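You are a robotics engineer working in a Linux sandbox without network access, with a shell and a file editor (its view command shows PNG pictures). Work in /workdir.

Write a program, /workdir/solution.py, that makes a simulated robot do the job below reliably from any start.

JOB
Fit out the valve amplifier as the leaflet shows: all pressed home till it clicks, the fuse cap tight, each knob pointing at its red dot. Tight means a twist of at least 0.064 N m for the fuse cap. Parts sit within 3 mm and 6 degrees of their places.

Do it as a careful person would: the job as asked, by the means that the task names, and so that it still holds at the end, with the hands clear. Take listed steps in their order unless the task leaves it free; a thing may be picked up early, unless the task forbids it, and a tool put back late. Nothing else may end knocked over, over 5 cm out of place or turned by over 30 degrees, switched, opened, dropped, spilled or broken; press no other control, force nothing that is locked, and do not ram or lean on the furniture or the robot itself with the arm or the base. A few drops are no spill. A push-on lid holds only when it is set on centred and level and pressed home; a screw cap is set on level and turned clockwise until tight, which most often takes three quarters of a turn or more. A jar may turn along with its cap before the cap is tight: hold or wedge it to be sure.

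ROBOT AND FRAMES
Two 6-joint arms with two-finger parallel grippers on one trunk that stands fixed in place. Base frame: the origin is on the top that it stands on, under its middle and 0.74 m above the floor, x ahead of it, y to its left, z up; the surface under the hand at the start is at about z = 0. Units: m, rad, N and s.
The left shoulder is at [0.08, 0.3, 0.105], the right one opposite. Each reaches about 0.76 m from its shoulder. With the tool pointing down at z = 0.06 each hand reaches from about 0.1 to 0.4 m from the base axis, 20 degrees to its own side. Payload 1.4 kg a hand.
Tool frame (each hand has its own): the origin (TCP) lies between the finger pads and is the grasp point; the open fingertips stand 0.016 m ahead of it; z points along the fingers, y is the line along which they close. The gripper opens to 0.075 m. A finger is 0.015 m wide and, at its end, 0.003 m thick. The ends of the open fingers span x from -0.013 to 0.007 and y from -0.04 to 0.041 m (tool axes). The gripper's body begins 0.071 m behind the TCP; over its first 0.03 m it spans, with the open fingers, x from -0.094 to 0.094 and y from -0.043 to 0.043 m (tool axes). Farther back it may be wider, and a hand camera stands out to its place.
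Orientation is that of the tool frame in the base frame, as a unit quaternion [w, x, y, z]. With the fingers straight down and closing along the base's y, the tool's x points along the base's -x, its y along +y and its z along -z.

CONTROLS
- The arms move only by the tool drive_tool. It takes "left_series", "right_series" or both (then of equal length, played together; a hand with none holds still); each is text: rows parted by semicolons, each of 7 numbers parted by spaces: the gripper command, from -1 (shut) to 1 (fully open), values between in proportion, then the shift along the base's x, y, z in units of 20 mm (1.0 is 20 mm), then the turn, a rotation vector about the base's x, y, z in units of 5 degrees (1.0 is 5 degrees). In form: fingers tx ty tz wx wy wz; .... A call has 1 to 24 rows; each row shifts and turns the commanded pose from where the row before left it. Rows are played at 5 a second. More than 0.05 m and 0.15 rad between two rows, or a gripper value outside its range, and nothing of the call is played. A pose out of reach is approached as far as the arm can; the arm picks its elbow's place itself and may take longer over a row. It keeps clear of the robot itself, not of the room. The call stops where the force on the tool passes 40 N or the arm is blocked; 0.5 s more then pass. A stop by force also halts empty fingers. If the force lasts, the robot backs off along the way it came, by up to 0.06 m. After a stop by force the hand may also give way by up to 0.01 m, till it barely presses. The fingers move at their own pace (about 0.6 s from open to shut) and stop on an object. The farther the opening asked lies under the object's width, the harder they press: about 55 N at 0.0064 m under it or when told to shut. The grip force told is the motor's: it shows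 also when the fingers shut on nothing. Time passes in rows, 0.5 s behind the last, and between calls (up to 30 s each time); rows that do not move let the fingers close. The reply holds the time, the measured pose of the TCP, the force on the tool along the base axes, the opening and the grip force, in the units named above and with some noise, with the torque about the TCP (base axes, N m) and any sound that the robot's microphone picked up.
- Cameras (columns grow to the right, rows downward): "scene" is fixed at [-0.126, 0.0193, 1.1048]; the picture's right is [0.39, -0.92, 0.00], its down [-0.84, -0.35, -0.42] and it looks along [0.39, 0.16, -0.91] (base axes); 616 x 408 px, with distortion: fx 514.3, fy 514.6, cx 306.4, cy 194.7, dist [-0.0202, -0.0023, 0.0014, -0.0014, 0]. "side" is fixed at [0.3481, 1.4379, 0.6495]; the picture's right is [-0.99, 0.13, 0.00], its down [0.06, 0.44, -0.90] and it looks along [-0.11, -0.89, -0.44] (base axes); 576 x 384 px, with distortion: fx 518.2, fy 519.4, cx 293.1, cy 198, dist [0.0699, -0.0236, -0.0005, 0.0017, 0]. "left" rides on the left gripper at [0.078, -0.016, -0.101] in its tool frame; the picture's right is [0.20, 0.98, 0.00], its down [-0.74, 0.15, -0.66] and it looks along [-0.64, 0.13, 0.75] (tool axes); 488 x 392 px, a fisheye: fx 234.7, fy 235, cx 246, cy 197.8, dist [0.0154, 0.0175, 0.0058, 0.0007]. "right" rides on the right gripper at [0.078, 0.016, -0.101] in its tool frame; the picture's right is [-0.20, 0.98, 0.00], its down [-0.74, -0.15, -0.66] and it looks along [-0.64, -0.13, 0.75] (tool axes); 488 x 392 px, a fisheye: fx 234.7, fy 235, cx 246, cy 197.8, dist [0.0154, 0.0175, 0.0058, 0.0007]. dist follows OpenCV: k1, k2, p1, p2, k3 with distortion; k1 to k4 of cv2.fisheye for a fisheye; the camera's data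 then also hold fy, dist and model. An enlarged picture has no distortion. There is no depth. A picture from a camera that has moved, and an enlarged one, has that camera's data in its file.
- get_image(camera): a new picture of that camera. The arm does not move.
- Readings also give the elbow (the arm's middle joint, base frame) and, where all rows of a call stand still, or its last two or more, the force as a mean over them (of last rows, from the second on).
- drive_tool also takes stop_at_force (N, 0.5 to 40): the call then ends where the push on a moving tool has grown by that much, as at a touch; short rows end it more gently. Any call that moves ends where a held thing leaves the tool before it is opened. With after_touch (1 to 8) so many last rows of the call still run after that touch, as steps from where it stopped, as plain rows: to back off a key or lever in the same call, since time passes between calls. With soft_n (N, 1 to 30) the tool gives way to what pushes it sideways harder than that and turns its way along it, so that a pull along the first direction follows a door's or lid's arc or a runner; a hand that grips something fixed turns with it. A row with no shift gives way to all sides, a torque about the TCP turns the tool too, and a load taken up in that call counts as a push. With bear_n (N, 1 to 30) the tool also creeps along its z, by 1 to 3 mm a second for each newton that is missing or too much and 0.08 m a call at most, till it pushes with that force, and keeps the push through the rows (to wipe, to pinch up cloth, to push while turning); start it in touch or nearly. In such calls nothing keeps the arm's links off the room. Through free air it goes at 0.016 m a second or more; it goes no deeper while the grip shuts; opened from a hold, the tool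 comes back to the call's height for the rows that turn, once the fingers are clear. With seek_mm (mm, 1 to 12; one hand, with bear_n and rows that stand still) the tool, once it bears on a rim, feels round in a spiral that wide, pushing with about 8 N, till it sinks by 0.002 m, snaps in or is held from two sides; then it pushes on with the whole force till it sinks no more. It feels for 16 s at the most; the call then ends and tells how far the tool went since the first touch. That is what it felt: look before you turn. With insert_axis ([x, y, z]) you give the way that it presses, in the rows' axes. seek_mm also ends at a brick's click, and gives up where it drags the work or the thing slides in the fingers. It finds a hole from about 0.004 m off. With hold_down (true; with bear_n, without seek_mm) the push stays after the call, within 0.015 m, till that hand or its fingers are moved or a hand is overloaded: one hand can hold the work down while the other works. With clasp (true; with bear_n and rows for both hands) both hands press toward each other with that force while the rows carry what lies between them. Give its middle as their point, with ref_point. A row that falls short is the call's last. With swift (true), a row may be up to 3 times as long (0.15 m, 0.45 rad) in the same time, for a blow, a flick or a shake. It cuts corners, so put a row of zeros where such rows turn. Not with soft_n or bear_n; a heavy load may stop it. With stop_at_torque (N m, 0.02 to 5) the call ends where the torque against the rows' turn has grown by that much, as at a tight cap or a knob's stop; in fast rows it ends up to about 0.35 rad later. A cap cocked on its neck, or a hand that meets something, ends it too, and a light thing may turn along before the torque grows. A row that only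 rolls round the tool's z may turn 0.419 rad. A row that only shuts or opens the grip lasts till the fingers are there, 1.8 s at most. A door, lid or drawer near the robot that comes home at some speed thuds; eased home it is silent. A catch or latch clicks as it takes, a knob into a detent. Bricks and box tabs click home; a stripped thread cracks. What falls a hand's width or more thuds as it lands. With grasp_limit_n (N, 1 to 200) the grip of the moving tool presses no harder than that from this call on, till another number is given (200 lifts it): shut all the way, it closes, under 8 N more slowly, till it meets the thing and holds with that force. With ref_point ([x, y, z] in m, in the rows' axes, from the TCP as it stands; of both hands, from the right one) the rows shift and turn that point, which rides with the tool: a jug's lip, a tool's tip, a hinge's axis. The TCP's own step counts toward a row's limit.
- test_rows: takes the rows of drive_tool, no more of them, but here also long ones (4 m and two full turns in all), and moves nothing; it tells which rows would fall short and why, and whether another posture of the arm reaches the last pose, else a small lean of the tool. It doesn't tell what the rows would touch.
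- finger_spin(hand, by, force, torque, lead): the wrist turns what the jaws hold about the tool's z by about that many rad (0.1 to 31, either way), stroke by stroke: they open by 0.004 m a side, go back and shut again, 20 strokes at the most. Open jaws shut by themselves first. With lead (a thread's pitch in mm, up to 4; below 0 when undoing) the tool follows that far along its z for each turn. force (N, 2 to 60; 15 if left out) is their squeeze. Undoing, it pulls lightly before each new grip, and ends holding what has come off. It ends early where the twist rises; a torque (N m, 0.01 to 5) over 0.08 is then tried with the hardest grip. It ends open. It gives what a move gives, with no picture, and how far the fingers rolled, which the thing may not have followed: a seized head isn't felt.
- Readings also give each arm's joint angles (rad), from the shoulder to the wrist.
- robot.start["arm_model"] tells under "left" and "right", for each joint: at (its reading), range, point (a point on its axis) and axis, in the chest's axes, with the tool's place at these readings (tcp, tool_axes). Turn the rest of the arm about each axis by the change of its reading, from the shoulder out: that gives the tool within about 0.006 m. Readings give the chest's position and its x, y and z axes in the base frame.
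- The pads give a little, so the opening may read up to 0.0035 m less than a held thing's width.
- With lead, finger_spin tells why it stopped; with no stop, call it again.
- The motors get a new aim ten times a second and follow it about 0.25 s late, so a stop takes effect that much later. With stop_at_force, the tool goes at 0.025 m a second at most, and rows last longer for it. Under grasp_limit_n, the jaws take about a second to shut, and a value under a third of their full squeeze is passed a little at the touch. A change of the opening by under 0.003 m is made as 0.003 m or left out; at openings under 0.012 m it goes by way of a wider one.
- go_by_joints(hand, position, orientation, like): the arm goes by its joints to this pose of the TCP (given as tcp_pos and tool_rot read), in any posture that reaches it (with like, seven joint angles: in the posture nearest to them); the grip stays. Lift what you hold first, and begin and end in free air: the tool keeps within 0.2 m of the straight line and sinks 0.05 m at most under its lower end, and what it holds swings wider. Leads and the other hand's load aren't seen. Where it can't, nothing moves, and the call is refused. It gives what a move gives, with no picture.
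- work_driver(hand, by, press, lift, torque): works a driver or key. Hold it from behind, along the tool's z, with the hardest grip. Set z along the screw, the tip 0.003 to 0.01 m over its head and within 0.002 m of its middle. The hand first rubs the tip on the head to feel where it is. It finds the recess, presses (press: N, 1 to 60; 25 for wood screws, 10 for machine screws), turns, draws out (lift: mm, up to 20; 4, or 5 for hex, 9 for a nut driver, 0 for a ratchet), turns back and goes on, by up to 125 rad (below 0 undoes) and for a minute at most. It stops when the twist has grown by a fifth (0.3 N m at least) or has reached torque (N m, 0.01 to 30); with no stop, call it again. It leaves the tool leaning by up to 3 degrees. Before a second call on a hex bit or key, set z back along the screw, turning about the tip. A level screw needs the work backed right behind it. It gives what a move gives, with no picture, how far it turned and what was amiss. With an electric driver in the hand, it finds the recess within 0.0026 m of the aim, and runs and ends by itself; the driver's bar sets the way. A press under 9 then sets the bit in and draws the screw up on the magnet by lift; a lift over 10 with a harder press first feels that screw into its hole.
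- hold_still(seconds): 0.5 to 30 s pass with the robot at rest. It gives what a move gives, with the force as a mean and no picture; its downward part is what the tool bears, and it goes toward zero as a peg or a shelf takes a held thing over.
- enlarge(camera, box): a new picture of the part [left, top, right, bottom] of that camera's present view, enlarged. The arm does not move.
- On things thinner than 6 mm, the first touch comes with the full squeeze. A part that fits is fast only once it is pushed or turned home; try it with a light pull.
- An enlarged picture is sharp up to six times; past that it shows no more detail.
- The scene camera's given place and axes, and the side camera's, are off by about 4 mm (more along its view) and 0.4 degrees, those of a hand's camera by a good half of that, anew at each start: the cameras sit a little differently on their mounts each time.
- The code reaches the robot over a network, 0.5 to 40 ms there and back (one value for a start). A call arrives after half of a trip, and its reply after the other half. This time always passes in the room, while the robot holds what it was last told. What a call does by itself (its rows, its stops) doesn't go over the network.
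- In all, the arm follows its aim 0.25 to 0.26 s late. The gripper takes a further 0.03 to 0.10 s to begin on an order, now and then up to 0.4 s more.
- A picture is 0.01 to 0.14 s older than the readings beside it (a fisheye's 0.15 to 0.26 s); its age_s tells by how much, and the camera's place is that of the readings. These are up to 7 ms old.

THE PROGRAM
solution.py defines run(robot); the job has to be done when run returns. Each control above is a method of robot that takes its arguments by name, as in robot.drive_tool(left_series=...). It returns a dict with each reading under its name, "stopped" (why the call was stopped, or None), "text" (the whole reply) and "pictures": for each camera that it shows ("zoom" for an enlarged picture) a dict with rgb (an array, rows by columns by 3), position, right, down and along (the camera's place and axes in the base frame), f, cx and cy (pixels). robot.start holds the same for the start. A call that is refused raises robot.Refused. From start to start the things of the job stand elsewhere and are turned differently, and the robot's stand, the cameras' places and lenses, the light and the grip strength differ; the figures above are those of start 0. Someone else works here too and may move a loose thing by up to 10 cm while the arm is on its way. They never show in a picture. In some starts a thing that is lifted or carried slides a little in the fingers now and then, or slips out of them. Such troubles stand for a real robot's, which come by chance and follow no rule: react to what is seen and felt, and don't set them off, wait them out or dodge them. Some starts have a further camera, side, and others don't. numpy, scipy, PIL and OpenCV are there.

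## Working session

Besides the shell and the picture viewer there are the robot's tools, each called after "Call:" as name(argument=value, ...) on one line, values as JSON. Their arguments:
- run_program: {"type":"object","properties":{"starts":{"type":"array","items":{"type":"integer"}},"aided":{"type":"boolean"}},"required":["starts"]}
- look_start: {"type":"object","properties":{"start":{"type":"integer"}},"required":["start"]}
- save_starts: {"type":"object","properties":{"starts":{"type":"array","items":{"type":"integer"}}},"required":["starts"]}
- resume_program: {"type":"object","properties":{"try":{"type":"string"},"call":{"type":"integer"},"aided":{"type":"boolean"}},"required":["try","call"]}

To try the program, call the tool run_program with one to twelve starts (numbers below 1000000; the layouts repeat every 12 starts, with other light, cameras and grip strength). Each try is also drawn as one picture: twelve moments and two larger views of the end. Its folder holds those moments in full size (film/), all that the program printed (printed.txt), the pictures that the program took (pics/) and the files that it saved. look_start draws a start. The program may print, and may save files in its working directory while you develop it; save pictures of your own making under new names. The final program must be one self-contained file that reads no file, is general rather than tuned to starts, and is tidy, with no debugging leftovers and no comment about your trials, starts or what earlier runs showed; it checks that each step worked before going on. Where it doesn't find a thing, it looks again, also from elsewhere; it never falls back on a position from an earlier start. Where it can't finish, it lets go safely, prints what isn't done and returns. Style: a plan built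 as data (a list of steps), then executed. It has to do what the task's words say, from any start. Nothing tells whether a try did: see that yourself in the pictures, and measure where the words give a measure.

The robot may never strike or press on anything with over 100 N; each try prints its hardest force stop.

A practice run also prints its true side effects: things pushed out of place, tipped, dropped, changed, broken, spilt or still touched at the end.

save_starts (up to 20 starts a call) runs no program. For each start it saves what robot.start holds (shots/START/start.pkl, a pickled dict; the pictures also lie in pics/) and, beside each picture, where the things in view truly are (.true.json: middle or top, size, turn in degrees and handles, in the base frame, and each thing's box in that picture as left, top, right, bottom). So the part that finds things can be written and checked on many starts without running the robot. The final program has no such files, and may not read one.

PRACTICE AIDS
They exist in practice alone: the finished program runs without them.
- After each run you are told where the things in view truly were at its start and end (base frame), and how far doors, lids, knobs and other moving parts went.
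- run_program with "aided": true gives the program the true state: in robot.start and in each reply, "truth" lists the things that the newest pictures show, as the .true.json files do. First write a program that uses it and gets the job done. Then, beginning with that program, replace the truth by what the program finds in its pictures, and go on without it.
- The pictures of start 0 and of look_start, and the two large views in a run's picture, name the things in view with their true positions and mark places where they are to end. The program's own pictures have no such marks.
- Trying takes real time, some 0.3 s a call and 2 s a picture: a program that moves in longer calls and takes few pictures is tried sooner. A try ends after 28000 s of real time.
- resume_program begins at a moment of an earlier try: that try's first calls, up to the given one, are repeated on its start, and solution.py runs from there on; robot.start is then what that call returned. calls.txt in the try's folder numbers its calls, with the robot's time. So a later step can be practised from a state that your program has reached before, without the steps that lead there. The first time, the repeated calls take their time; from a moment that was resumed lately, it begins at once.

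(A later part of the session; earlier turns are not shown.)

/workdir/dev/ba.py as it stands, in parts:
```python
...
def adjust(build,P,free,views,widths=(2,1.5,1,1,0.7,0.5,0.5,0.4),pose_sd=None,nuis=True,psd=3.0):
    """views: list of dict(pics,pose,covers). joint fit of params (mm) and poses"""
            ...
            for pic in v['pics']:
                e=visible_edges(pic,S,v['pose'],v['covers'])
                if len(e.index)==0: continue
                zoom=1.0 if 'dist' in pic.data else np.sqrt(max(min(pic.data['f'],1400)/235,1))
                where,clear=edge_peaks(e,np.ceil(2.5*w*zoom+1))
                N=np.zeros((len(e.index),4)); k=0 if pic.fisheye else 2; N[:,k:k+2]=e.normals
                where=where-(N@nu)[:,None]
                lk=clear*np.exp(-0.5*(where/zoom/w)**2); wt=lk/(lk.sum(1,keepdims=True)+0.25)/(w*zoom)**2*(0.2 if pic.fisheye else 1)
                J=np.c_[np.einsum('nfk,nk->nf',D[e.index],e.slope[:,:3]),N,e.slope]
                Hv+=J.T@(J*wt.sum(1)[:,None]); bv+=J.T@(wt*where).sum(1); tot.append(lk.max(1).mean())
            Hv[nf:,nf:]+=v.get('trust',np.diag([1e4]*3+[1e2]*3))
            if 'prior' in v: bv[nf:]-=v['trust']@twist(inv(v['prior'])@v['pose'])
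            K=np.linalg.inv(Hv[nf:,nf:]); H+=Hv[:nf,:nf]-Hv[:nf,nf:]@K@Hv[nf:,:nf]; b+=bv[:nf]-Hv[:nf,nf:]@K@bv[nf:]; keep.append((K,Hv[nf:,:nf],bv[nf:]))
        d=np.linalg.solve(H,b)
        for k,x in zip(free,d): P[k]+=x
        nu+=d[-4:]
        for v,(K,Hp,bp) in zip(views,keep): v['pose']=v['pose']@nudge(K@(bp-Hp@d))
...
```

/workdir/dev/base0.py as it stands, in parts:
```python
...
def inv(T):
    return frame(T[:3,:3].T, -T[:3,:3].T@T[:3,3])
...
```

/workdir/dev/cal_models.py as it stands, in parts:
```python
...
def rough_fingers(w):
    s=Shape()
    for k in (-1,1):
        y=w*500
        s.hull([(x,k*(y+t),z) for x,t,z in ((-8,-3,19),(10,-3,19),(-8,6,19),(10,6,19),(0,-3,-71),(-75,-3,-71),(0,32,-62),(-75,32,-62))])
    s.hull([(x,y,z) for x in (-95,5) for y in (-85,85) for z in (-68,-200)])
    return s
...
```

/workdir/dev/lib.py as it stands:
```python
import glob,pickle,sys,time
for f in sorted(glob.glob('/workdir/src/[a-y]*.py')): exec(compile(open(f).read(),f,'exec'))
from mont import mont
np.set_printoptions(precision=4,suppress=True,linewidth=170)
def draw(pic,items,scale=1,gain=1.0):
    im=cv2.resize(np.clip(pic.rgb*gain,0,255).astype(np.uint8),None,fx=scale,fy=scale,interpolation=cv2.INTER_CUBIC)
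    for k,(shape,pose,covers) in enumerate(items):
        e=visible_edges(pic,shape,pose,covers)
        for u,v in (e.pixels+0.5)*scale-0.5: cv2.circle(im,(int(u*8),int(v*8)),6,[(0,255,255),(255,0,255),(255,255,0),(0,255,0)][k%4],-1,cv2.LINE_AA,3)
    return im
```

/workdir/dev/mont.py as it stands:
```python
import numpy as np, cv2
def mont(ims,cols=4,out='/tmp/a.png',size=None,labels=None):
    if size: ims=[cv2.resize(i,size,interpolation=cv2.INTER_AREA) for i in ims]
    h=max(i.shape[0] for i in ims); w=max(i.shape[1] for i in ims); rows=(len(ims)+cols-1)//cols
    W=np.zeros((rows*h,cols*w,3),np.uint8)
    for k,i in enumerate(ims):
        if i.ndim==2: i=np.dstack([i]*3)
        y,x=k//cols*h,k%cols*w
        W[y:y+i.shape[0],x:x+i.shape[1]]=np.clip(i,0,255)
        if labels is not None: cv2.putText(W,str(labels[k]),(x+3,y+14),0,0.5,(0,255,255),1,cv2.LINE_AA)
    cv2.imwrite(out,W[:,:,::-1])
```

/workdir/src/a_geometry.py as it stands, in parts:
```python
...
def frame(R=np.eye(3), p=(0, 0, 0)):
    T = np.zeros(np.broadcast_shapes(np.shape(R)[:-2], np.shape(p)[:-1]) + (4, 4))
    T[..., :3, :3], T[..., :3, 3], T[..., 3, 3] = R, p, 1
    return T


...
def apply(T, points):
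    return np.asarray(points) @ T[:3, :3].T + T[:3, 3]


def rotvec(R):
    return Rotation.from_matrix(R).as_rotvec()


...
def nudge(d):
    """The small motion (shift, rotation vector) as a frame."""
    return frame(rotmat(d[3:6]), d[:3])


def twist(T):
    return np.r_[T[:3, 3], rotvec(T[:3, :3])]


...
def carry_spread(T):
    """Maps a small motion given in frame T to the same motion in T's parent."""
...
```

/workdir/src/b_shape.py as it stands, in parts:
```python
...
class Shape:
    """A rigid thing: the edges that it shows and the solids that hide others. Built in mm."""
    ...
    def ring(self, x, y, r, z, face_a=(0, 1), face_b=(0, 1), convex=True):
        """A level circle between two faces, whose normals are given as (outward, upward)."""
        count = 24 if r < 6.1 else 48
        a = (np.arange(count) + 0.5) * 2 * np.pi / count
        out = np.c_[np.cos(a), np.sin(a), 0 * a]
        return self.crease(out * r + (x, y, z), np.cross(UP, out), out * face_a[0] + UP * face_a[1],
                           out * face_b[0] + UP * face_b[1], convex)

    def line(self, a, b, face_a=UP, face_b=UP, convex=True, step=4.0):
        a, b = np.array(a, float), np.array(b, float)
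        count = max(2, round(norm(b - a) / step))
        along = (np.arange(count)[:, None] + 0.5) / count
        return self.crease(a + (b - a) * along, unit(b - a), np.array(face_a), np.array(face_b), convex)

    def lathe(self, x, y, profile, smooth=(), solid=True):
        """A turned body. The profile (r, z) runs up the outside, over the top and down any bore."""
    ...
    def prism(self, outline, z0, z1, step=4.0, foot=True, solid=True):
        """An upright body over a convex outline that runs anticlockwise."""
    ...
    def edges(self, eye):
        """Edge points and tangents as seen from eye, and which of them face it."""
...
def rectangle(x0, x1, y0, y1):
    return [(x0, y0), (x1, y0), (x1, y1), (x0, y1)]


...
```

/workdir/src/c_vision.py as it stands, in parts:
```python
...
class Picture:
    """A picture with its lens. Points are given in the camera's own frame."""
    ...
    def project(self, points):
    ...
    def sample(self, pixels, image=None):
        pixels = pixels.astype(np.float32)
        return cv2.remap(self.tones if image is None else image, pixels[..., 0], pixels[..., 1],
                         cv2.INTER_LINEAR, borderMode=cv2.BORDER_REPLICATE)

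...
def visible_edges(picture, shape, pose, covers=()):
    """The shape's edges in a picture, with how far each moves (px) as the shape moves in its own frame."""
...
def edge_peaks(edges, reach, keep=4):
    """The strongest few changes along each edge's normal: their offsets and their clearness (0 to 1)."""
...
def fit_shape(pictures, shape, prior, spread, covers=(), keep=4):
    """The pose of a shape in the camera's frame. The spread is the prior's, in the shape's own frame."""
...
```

View /tmp/a.png

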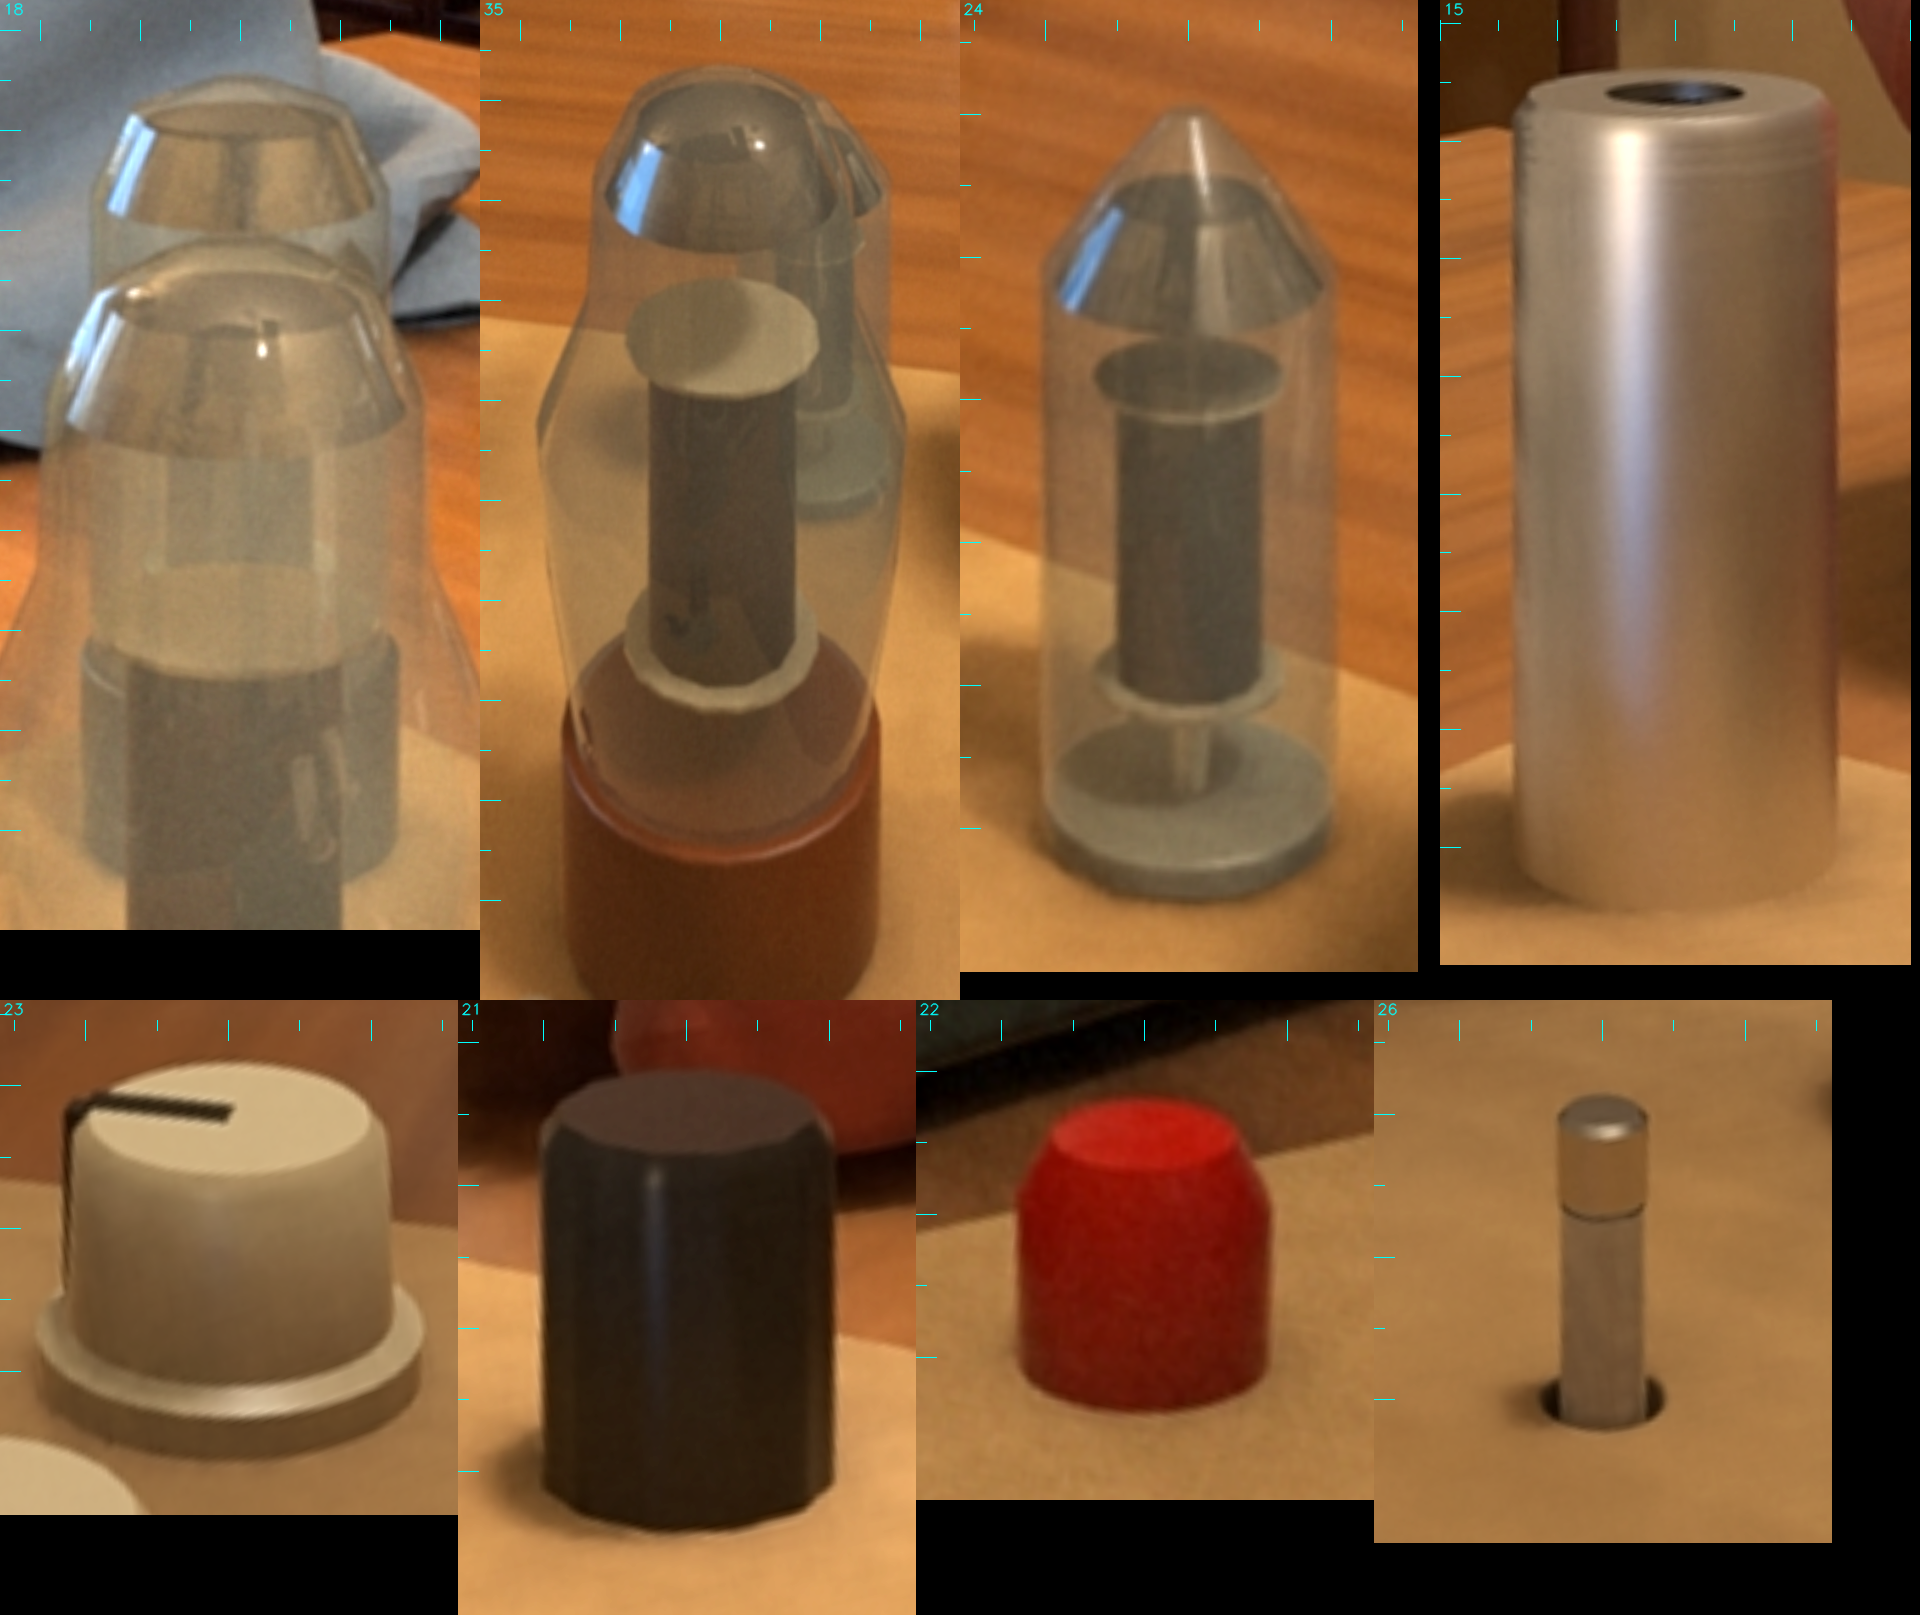

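```bash
cd /workdir/dev; cat > cal_p2.py <<'E'
from cal_parts import *
PB=dict(hx=85,hy=90,sx=58,sy=62,kx=58,ky=-62,cx=58,lx=-58,hr=4.2,
 shR=13.8,shH=64,shr=5.8,shT=12.4,shh=62.5,kR=13.5,ks=2.8,kr0=11.3,kr1=11,kh=16.5,kr2=9.8,kH=17.8,cR=10.2,ch=23.5,cr=9.2,cH=25,lR=8.9,lh=11.5,lr=6.5,lH=15.6,fR=3.17,fr=2.9,fc=13.5,fH=19.8,pw=1.1,pl=11.5,ph=18.2)
def board(P):
    g=type('P',(),P); s=Shape(); t=20
    s.prism(rectangle(-g.hx,g.hx,-g.hy,g.hy),0,t,step=3)
    for x in (-g.sx,g.sx): s.lathe(x,g.sy,[(g.shR,t),(g.shR,t+g.shh),(g.shT,t+g.shH),(g.shr,t+g.shH)],smooth=(1,))
    for x in (-g.kx,0,g.kx):
        s.lathe(x,g.ky,[(g.kR,t),(g.kR,t+g.ks),(g.kr0,t+g.ks),(g.kr1,t+g.kh),(g.kr2,t+g.kH),(0,t+g.kH)],smooth=(3,))
        s.prism(rectangle(x-g.pw,x+g.pw,g.ky,g.ky+g.pl),t+4,t+g.ph,step=0.8,foot=False,solid=False)
    s.lathe(g.cx,0,[(g.cR,t),(g.cR,t+g.ch),(g.cr,t+g.cH),(0,t+g.cH)],smooth=(1,))
    s.lathe(g.lx,0,[(g.lR,t),(g.lR,t+g.lh),(g.lr,t+g.lH),(0,t+g.lH)],smooth=(1,))
    s.ring(0,0,g.hr,t).lathe(0,0,[(g.fr,t),(g.fr,t+g.fc)],smooth=(0,1)).lathe(0,0,[(g.fR,t+g.fc),(g.fR,t+g.fH),(0,t+g.fH)])
    return s
PV=dict(hx=65,hy=90,rx=35,py=65,ox=-35,oy=60,hr=11,
 oR=15.8,oh=18,oG=15,oH=63,oT=11,oTz=72.5,ogR=13.8,ogz=62,ogr=10.5,ogZ=70,oP=7.5,oM=9.8,om0=26,om1=54,
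 rR=16,rh=18,rG0=14.5,rB=18.5,rBz=48,rN=13,rNz=61,rH=72,rT=9,rTz=79,rgR=11.3,rgz=70,rgr=8.5,rgZ=77,rP=7.3,rM=9.6,rm0=26.5,rm1=56,
 pR=10.3,pH=39,pT=6,pTz=45.5,pgR=9.3,pgz=38.5,pgr=5.5,pgZ=44,pP=5,pM=6.6,pm0=10.5,pm1=31.5,pD=9.7,pd=3)
def innards(s,x,y,t,P,M,m0,m1,gR,gz,gr,gZ):
    s.lathe(x,y,[(P,t+m0),(P,t+m1-0.3)],smooth=(1,)).ring(x,y,M,t+m0).lathe(x,y,[(M,t+m1-0.3),(M,t+m1),(0,t+m1)],smooth=(0,)).lathe(x,y,[(gR,t+gz),(gr,t+gZ),(0,t+gZ)])
def block(P,both=False):
    g=type('P',(),P); s=Shape(); t=20
    s.prism(rectangle(-g.hx,g.hx,-g.hy,g.hy),0,t,step=3)
    for y in (g.oy,-g.oy)[:1+both]:
        s.lathe(g.ox,y,[(g.oR,t),(g.oR,t+g.oh),(0,t+g.oh)]).lathe(g.ox,y,[(g.oG,t+g.oh),(g.oG,t+g.oH),(g.oT,t+g.oTz),(0,t+75.5)],smooth=range(9),solid=False)
        innards(s,g.ox,y,t,g.oP,g.oM,g.om0,g.om1,g.ogR,g.ogz,g.ogr,g.ogZ)
    if not both: s.ring(g.ox,-g.oy,g.hr,t)
    s.lathe(g.rx,0,[(g.rR,t),(g.rR,t+g.rh),(0,t+g.rh)]).lathe(g.rx,0,[(g.rG0,t+g.rh),(g.rB,t+g.rBz),(g.rN,t+g.rNz),(g.rN,t+g.rH),(g.rT,t+g.rTz),(0,t+82)],smooth=range(9),solid=False)
    innards(s,g.rx,0,t,g.rP,g.rM,g.rm0,g.rm1,g.rgR,g.rgz,g.rgr,g.rgZ)
    for y in (g.py,-g.py):
        s.lathe(g.rx,y,[(g.pR,t+2),(g.pR,t+g.pH),(g.pT,t+g.pTz),(1.2,t+50.3)],smooth=range(9),solid=False).lathe(g.rx,y,[(g.pD,t),(g.pD,t+g.pd),(0,t+g.pd)])
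        innards(s,g.rx,y,t,g.pP,g.pM,g.pm0,g.pm1,g.pgR,g.pgz,g.pgr,g.pgZ)
    return s
if __name__=='__main__':
    poses=pickle.load(open('/tmp/posesP.pkl','rb')); LL={st:pickle.load(open(f'../runs/008_start{st}/log.pkl','rb')) for st in (9,18,8,4)}
    of=sys.argv[1]; views=[]
    for st,i,o,pose,sh in poses:
        if o!=of or sh<0.33 or (o=='V' and st==8): continue
        l=LL[st][i]; pics=[Picture(p) for p in l['pics']]; tool=inv(pics[0].pose)@l['T']
        views.append(dict(pics=pics,pose=pose,covers=[(rough_fingers(0.075),tool,0)]))
    if of=='B': views=views[::2]
    b,P0,fix=(board,PB,('hx','hy','ky')) if of=='B' else (block,PV,('hx','hy'))
    P=adjust(b,P0,[k for k in P0 if k not in fix],views,widths=(2,2,1.5,1.5,1,1,1,0.7,0.7,0.7,0.5,0.5,0.5,0.4,0.4,0.4),nuis=False)
    pickle.dump(P,open(f'/tmp/P{of}.pkl','wb')); S=b(P)
    mont([draw(views[k]['pics'][j],[(S,views[k]['pose'],views[k]['covers'])],1,1.3) for k,j in ((1,1),(1,2),(4,3),(4,4))],4,out=f'/tmp/{of}.png')
E
export OMP_NUM_THREADS=1; (python3 cal_p2.py B | tail -2) & (python3 cal_p2.py V | tail -2); wait; python3 -c "
import cv2,numpy as np
cv2.imwrite('/tmp/a.png',np.vstack([cv2.imread('/tmp/B.png'),cv2.imread('/tmp/V.png')]))"
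```

```text
0.4 0.672 [-0. -0.  0.  0.]
sx=58.04 sy=62.07 kx=58.04 cx=58.07 lx=-58.04 hr=4.25 shR=13.77 shH=64.19 shr=5.76 shT=12.53 shh=62.06(±0.1) kR=13.54 ks=3.23 kr0=11.08 kr1=11.31 kh=15.83 kr2=9.86 kH=17.72 cR=10.16 ch=22.85 cr=8.82 cH=25.08 lR=8.68 lh=10.24 lr=6.45 lH=15.53 fR=3.14 fr=2.96 fc=14.06 fH=19.52 pw=1.12 pl=11.45 ph=17.85
0.4 0.548 [-0.  0.  0. -0.]
rx=34.93 py=65.12 ox=-35.19 oy=60.11 hr=11.14 oR=15.70 oh=17.90 oG=14.94 oH=64.28 oT=10.68 oTz=72.69(±0.1) ogR=13.38 ogz=63.05 ogr=10.99 ogZ=72.15 oP=7.28 oM=9.78 om0=26.85 om1=56.69 rR=15.81 rh=17.80 rG0=14.64 rB=18.65 rBz=47.73 rN=13.20 rNz=61.19 rH=71.83 rT=9.31 rTz=79.53(±0.1) rgR=11.63 rgz=71.16 rgr=8.51 rgZ=78.05 rP=7.30 rM=9.79 rm0=26.96 rm1=56.62 pR=10.34 pH=39.49 pT=1.50(±1.9) pTz=50.31(±2.3) pgR=9.30 pgz=38.07 pgr=5.37 pgZ=43.98 pP=5.05 pM=6.76 pm0=10.97 pm1=31.31 pD=10.11 pd=2.65
```

View /tmp/a.png

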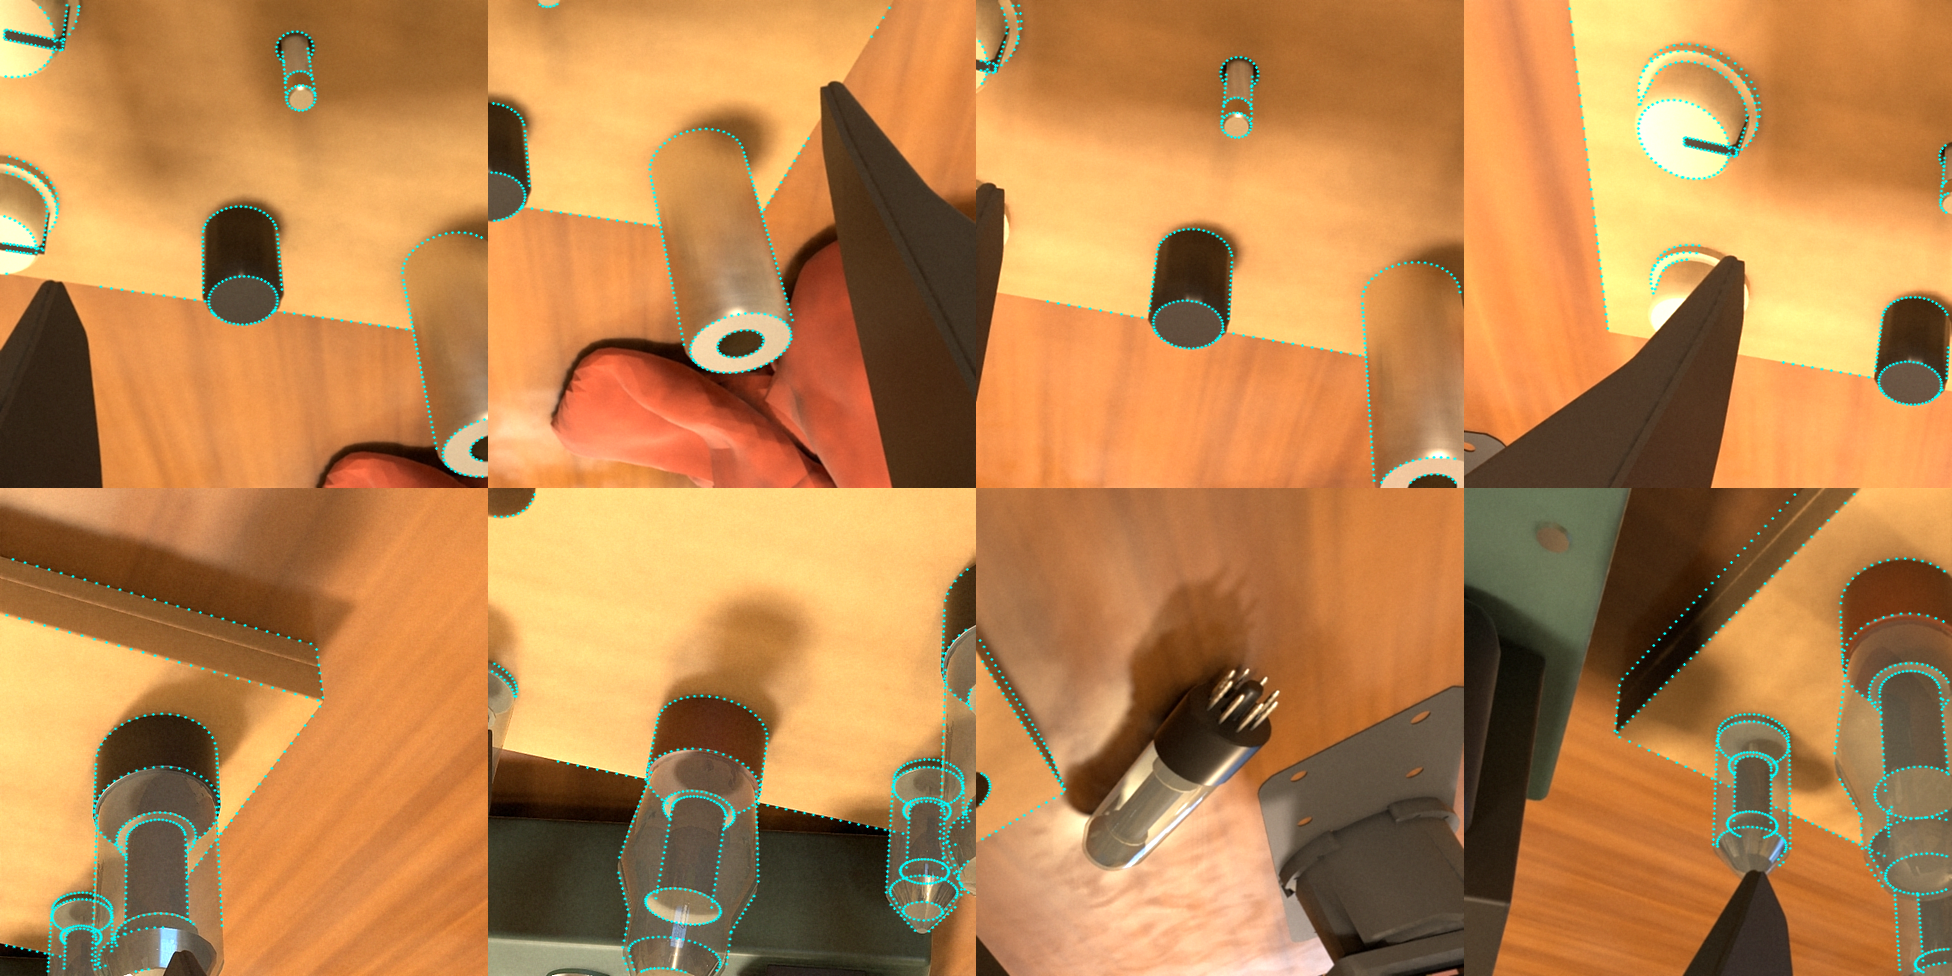

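```bash
cd /workdir/dev; cat > fing0.py <<'E'
from lib import *
ims=[]
for st,side,k in ((18,'left',0),(4,'right',0),(8,'right',0)):
    L=[l for l in pickle.load(open(f'../runs/008_start{st}/log.pkl','rb')) if l.get('of')=='F' and l['side']==side]
    l=L[k]; pic=Picture(l['pics'][0]); tool=inv(pic.pose)@l['T']; print(inv(tool)[:3].round(4))
    y=l['width']/2*(1 if side=='left' else -1)
    X,Z=np.meshgrid(np.arange(-80,20,0.2),np.arange(-75,25,0.2)); P=np.stack([X*MM,0*X+y,Z*MM],-1)
    im=np.clip(pic.sample(pic.project(apply(tool,P)),pic.rgb)*2.5,0,255).astype(np.uint8)
    for x in range(-80,20,10): cv2.putText(im,str(x),(int((x+80)*5),490),0,0.35,(0,255,255)); cv2.line(im,(int((x+80)*5),492),(int((x+80)*5),500),(0,255,255))
    for z in range(-70,25,10): cv2.putText(im,str(z),(0,int((z+75)*5)),0,0.35,(0,255,255))
    cv2.circle(im,(400,375),3,(255,0,255))
    ims.append(im)
ims2=[np.clip(L[k]['pics'][1]['rgb']*2.2,0,255).astype(np.uint8) for k in (0,1,2)]
mont(ims+ims2,3)
E
python3 fing0.py
```

```text
[[ 0.2029 -0.7385 -0.643   0.0787]
 [ 0.9792  0.1514  0.1351 -0.0167]
 [-0.0024 -0.6571  0.7538 -0.1008]]
[[-0.2024 -0.738  -0.6437  0.0775]
 [ 0.9793 -0.1526 -0.1329  0.0169]
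 [-0.0001 -0.6573  0.7537 -0.1005]]
[[-0.2042 -0.7384 -0.6427  0.0782]
 [ 0.9789 -0.1541 -0.134   0.0172]
 [-0.0001 -0.6565  0.7543 -0.1005]]
```

View /tmp/a.png

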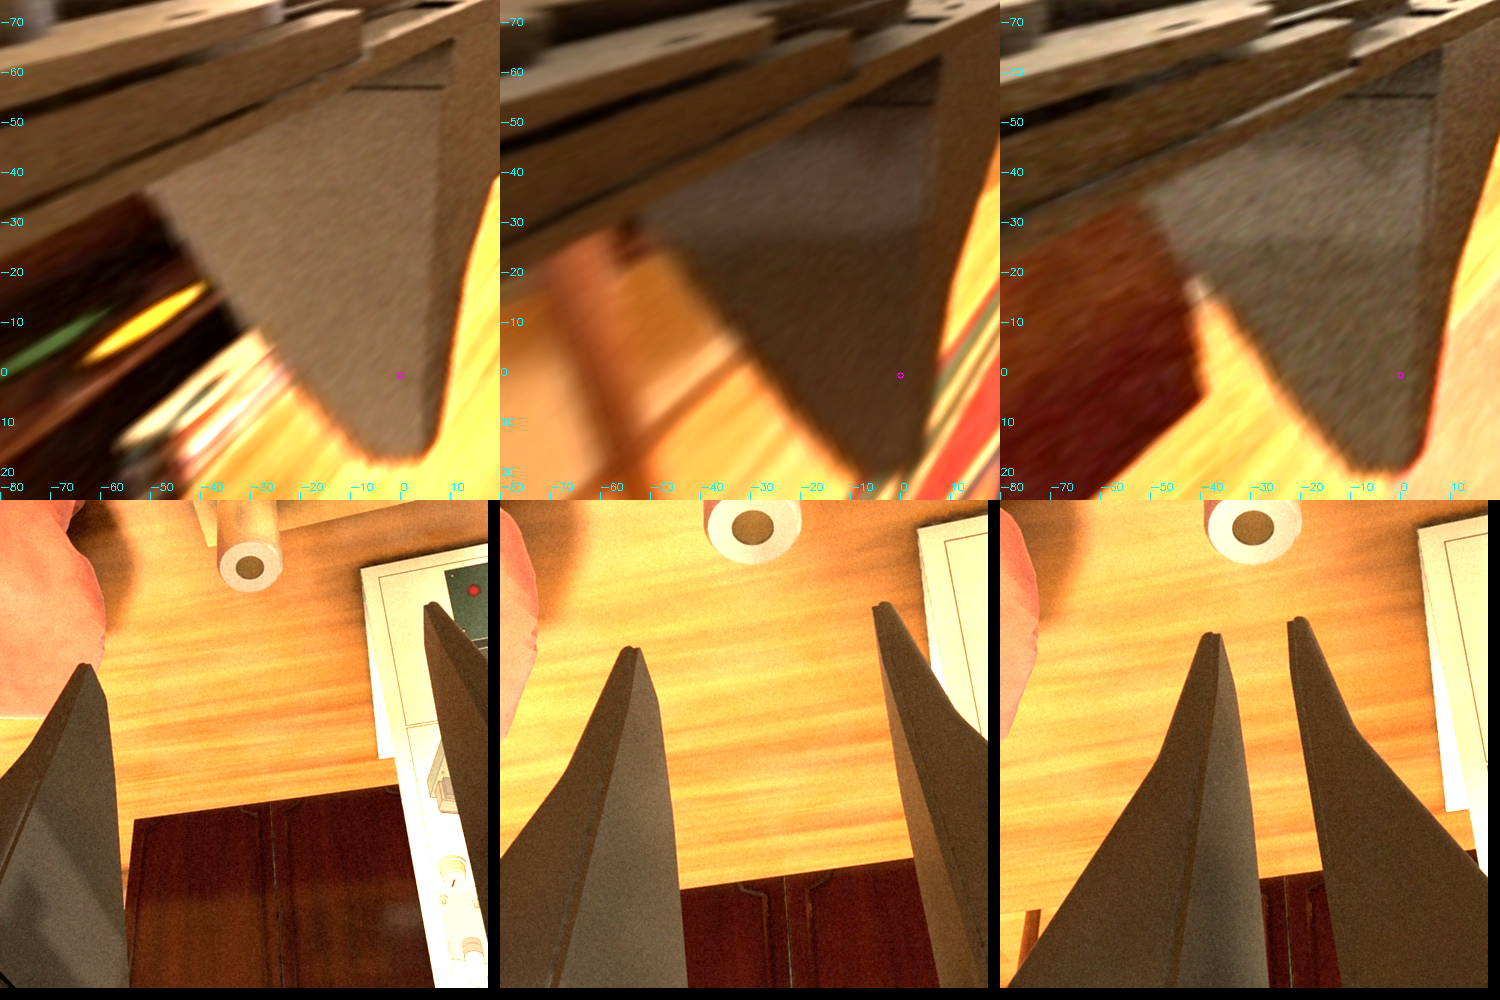

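```bash
cd /workdir/dev; cat > cal_f.py <<'E'
from lib import *
PF=dict(ax=5,bx=7.5,cx=-12,dx=-46,ex=5,et=3.2,fx=5.6,ft=7.5,fz=-8,gx=7.5,gt=27,tx=3.5,tz=14.5,uz=16.5)
def fingers(P,w):
    g=type('P',(),P); s=Shape()
    for k in (-1,1):
        def p(x,t,z): return (x,k*(w*500+t),z)
        F=(1,0,0); I=(0,-k,0); 
        s.line(p(g.ax,0,9),p(g.bx,0,-45),F,I,step=3).line(p(g.cx,0,12),p(g.dx,0,-30),I,I,step=2)
        s.line(p(g.ex,g.et,10),p(g.fx,g.ft,g.fz),F,F,step=1).line(p(g.fx,g.ft,g.fz),p(g.gx,g.gt,-45),F,F,step=2)
        s.line(p(g.tx,0.4,g.tz),p(g.tx,2.4,g.tz),F,F,step=0.25).line(p(-7,0,g.uz),p(1,0,g.uz),I,I,step=1)
    return s
def mount(side):
    k=1 if side=='left' else -1
    R=Rotation.from_matrix(np.c_[(0.2031*k,0.9792,0),(-0.7381,0.153*k,-0.657),(-0.6433,0.1335*k,0.7539)]).as_matrix()
    return frame(R,(0.078,-0.0165*k,-0.1007))
if __name__=='__main__':
    views=[]
    for st in (9,18,8,4):
        L=pickle.load(open(f'../runs/008_start{st}/log.pkl','rb'))
        for side in ('left','right'):
            M=[twist(inv(mount(side))@inv(l['T'])@Picture(l['pics'][0]).pose) for l in L if l.get('side')==side]; print(st,side,(np.mean(M,0)*1e3).round(1),(np.std(M,0)*1e3).round(1))
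            pics=[(Picture(p),round(l['width'],4)) for l in L if l.get('side')==side and l['width']>0.03 for p in (l['pics'] if l['of']=='F' else l['pics'][:1])]
            views.append(dict(st=st,side=side,pics=pics,pose=inv(mount(side))))
    sp=np.diag(np.r_[[2.5*MM]*3,[0.3*DEG]*3]**2); P={k:v+0.0013 for k,v in PF.items()}; free=list(P)
    for v in views:
        A=carry_spread(mount(v['side'])); v['sp']=A@sp@A.T; v['prior']=v['pose']
        v['pose']=fit_shape([p for p,w in v['pics'] if w>0.07][::-1][1:],fingers(P,0.075),v['pose'],v['sp']).pose
    for w in (3,3,2,2,1.5,1.5,1,1,1,1,0.7,0.7,0.7,0.5,0.5,0.5):
        nf=len(free); H=np.eye(nf)/4; b=np.zeros(nf); keep=[]; tot=[]
        for v in views:
            Hv=np.zeros((nf+6,nf+6)); bv=np.zeros(nf+6); eye=inv(v['pose'])[:3,3]; cache={}
            for pic,ww in v['pics']:
                if ww not in cache:
                    S=fingers(P,ww); p0=S.edges(eye)[0]; cache[ww]=S,np.stack([(fingers({**P,k:P[k]+1e-5},ww).edges(eye)[0]-p0)/1e-5 for k in free],1)
                S,D=cache[ww]; e=visible_edges(pic,S,v['pose'])
                zoom=1.0 if 'dist' in pic.data else np.sqrt(pic.data['f']/235)
                where,clear=edge_peaks(e,np.ceil(2.5*w*zoom+1)); lk=clear*np.exp(-0.5*(where/zoom/w)**2); wt=lk/(lk.sum(1,keepdims=True)+0.25)/(w*zoom)**2*(0.02 if pic.fisheye else 0.2)
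                J=np.c_[np.einsum('nfk,nk->nf',D[e.index],e.slope[:,:3]),e.slope]
                Hv+=J.T@(J*wt.sum(1)[:,None]); bv+=J.T@(wt*where).sum(1); tot.append(lk.max(1).mean())
            tr=np.linalg.inv(v['sp']); Hv[nf:,nf:]+=tr; bv[nf:]-=tr@twist(inv(v['prior'])@v['pose'])
            K=np.linalg.inv(Hv[nf:,nf:]); H+=Hv[:nf,:nf]-Hv[:nf,nf:]@K@Hv[nf:,:nf]; b+=bv[:nf]-Hv[:nf,nf:]@K@bv[nf:]; keep.append((K,Hv[nf:,:nf],bv[nf:]))
        d=np.linalg.solve(H,b)
        for k,x in zip(free,d): P[k]+=x
        for v,(K,Hp,bp) in zip(views,keep): v['pose']=v['pose']@nudge(K@(bp-Hp@d))
    print(np.mean(tot),' '.join(f'{k}={P[k]:.2f}(±{s:.1f})' for k,s in zip(free,np.sqrt(np.diag(np.linalg.inv(H))))))
    for v in views:
        M=inv(v['pose']); print(v['st'],v['side'],((M-mount(v['side']))[:3,3]/MM).round(2),(rotvec(M[:3,:3]@mount(v['side'])[:3,:3].T)/DEG).round(2))
    mont([draw(p,[(fingers(P,w),v['pose'],())],1,2) for v in (views[2],views[5]) for p,w in v['pics'][-3:]],3)
E
python3 cal_f.py
```

```text
9 left [ 0.   0.1  0.   1.3 -1.5 -0.3] [0.2 0.2 0.3 1.  0.7 1. ]
9 right [ 0.  -0.5 -0.4  1.3 -1.1  0.1] [0.6 0.4 0.5 1.  0.9 1.1]
18 left [ 0.2 -0.1 -0.3  0.5 -0.   0.8] [0.4 0.2 0.2 1.1 1.1 0.9]
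18 right [0.1 0.2 0.9 0.8 0.1 1. ] [0.6 0.3 0.4 1.4 0.7 1.1]
8 left [ 0.1 -0.3 -0.5  0.1  0.2  0.8] [0.1 0.2 0.1 1.1 0.7 0.8]
8 right [ 0.7 -0.3 -0.1  0.4  0.6  0.9] [0.2 0.2 0.4 0.9 0.7 0.7]
4 left [ 0.4 -0.1 -0.3  0.5  0.5 -0.9] [0.3 0.2 0.2 1.1 0.6 0.6]
4 right [-0.1  0.1  0.7  0.1  0.6 -0.9] [0.5 0.1 0.2 0.9 0.8 0.6]
0.4515991960849246 ax=5.99(±0.6) bx=11.92(±0.6) cx=-7.73(±0.7) dx=-39.42(±0.8) ex=6.26(±0.6) et=3.63(±0.2) fx=6.29(±0.6) ft=8.12(±0.1) fz=-14.81(±0.7) gx=8.22(±0.9) gt=26.81(±1.1) tx=6.66(±1.1) tz=9.62(±1.6) uz=14.19(±0.7)
9 left [-3.78  3.96  3.39] [-0.    0.03 -0.06]
9 right [ 2.1   0.15 -3.2 ] [-0.    0.06 -0.01]
18 left [-0.75  2.85  1.86] [ 0.22  0.07 -0.06]
18 right [ 0.84 -0.01 -5.86] [ 0.48 -0.16  0.39]
8 left [-2.29 -0.19  5.93] [ 0.02 -0.15 -0.09]
8 right [ 1.07 -2.53  0.6 ] [-0.07  0.13 -0.12]
4 left [ 2.28  0.98 -1.22] [ 0.03  0.06 -0.14]
4 right [ 0.68 -1.8  -1.4 ] [-0.04  0.07  0.32]
```

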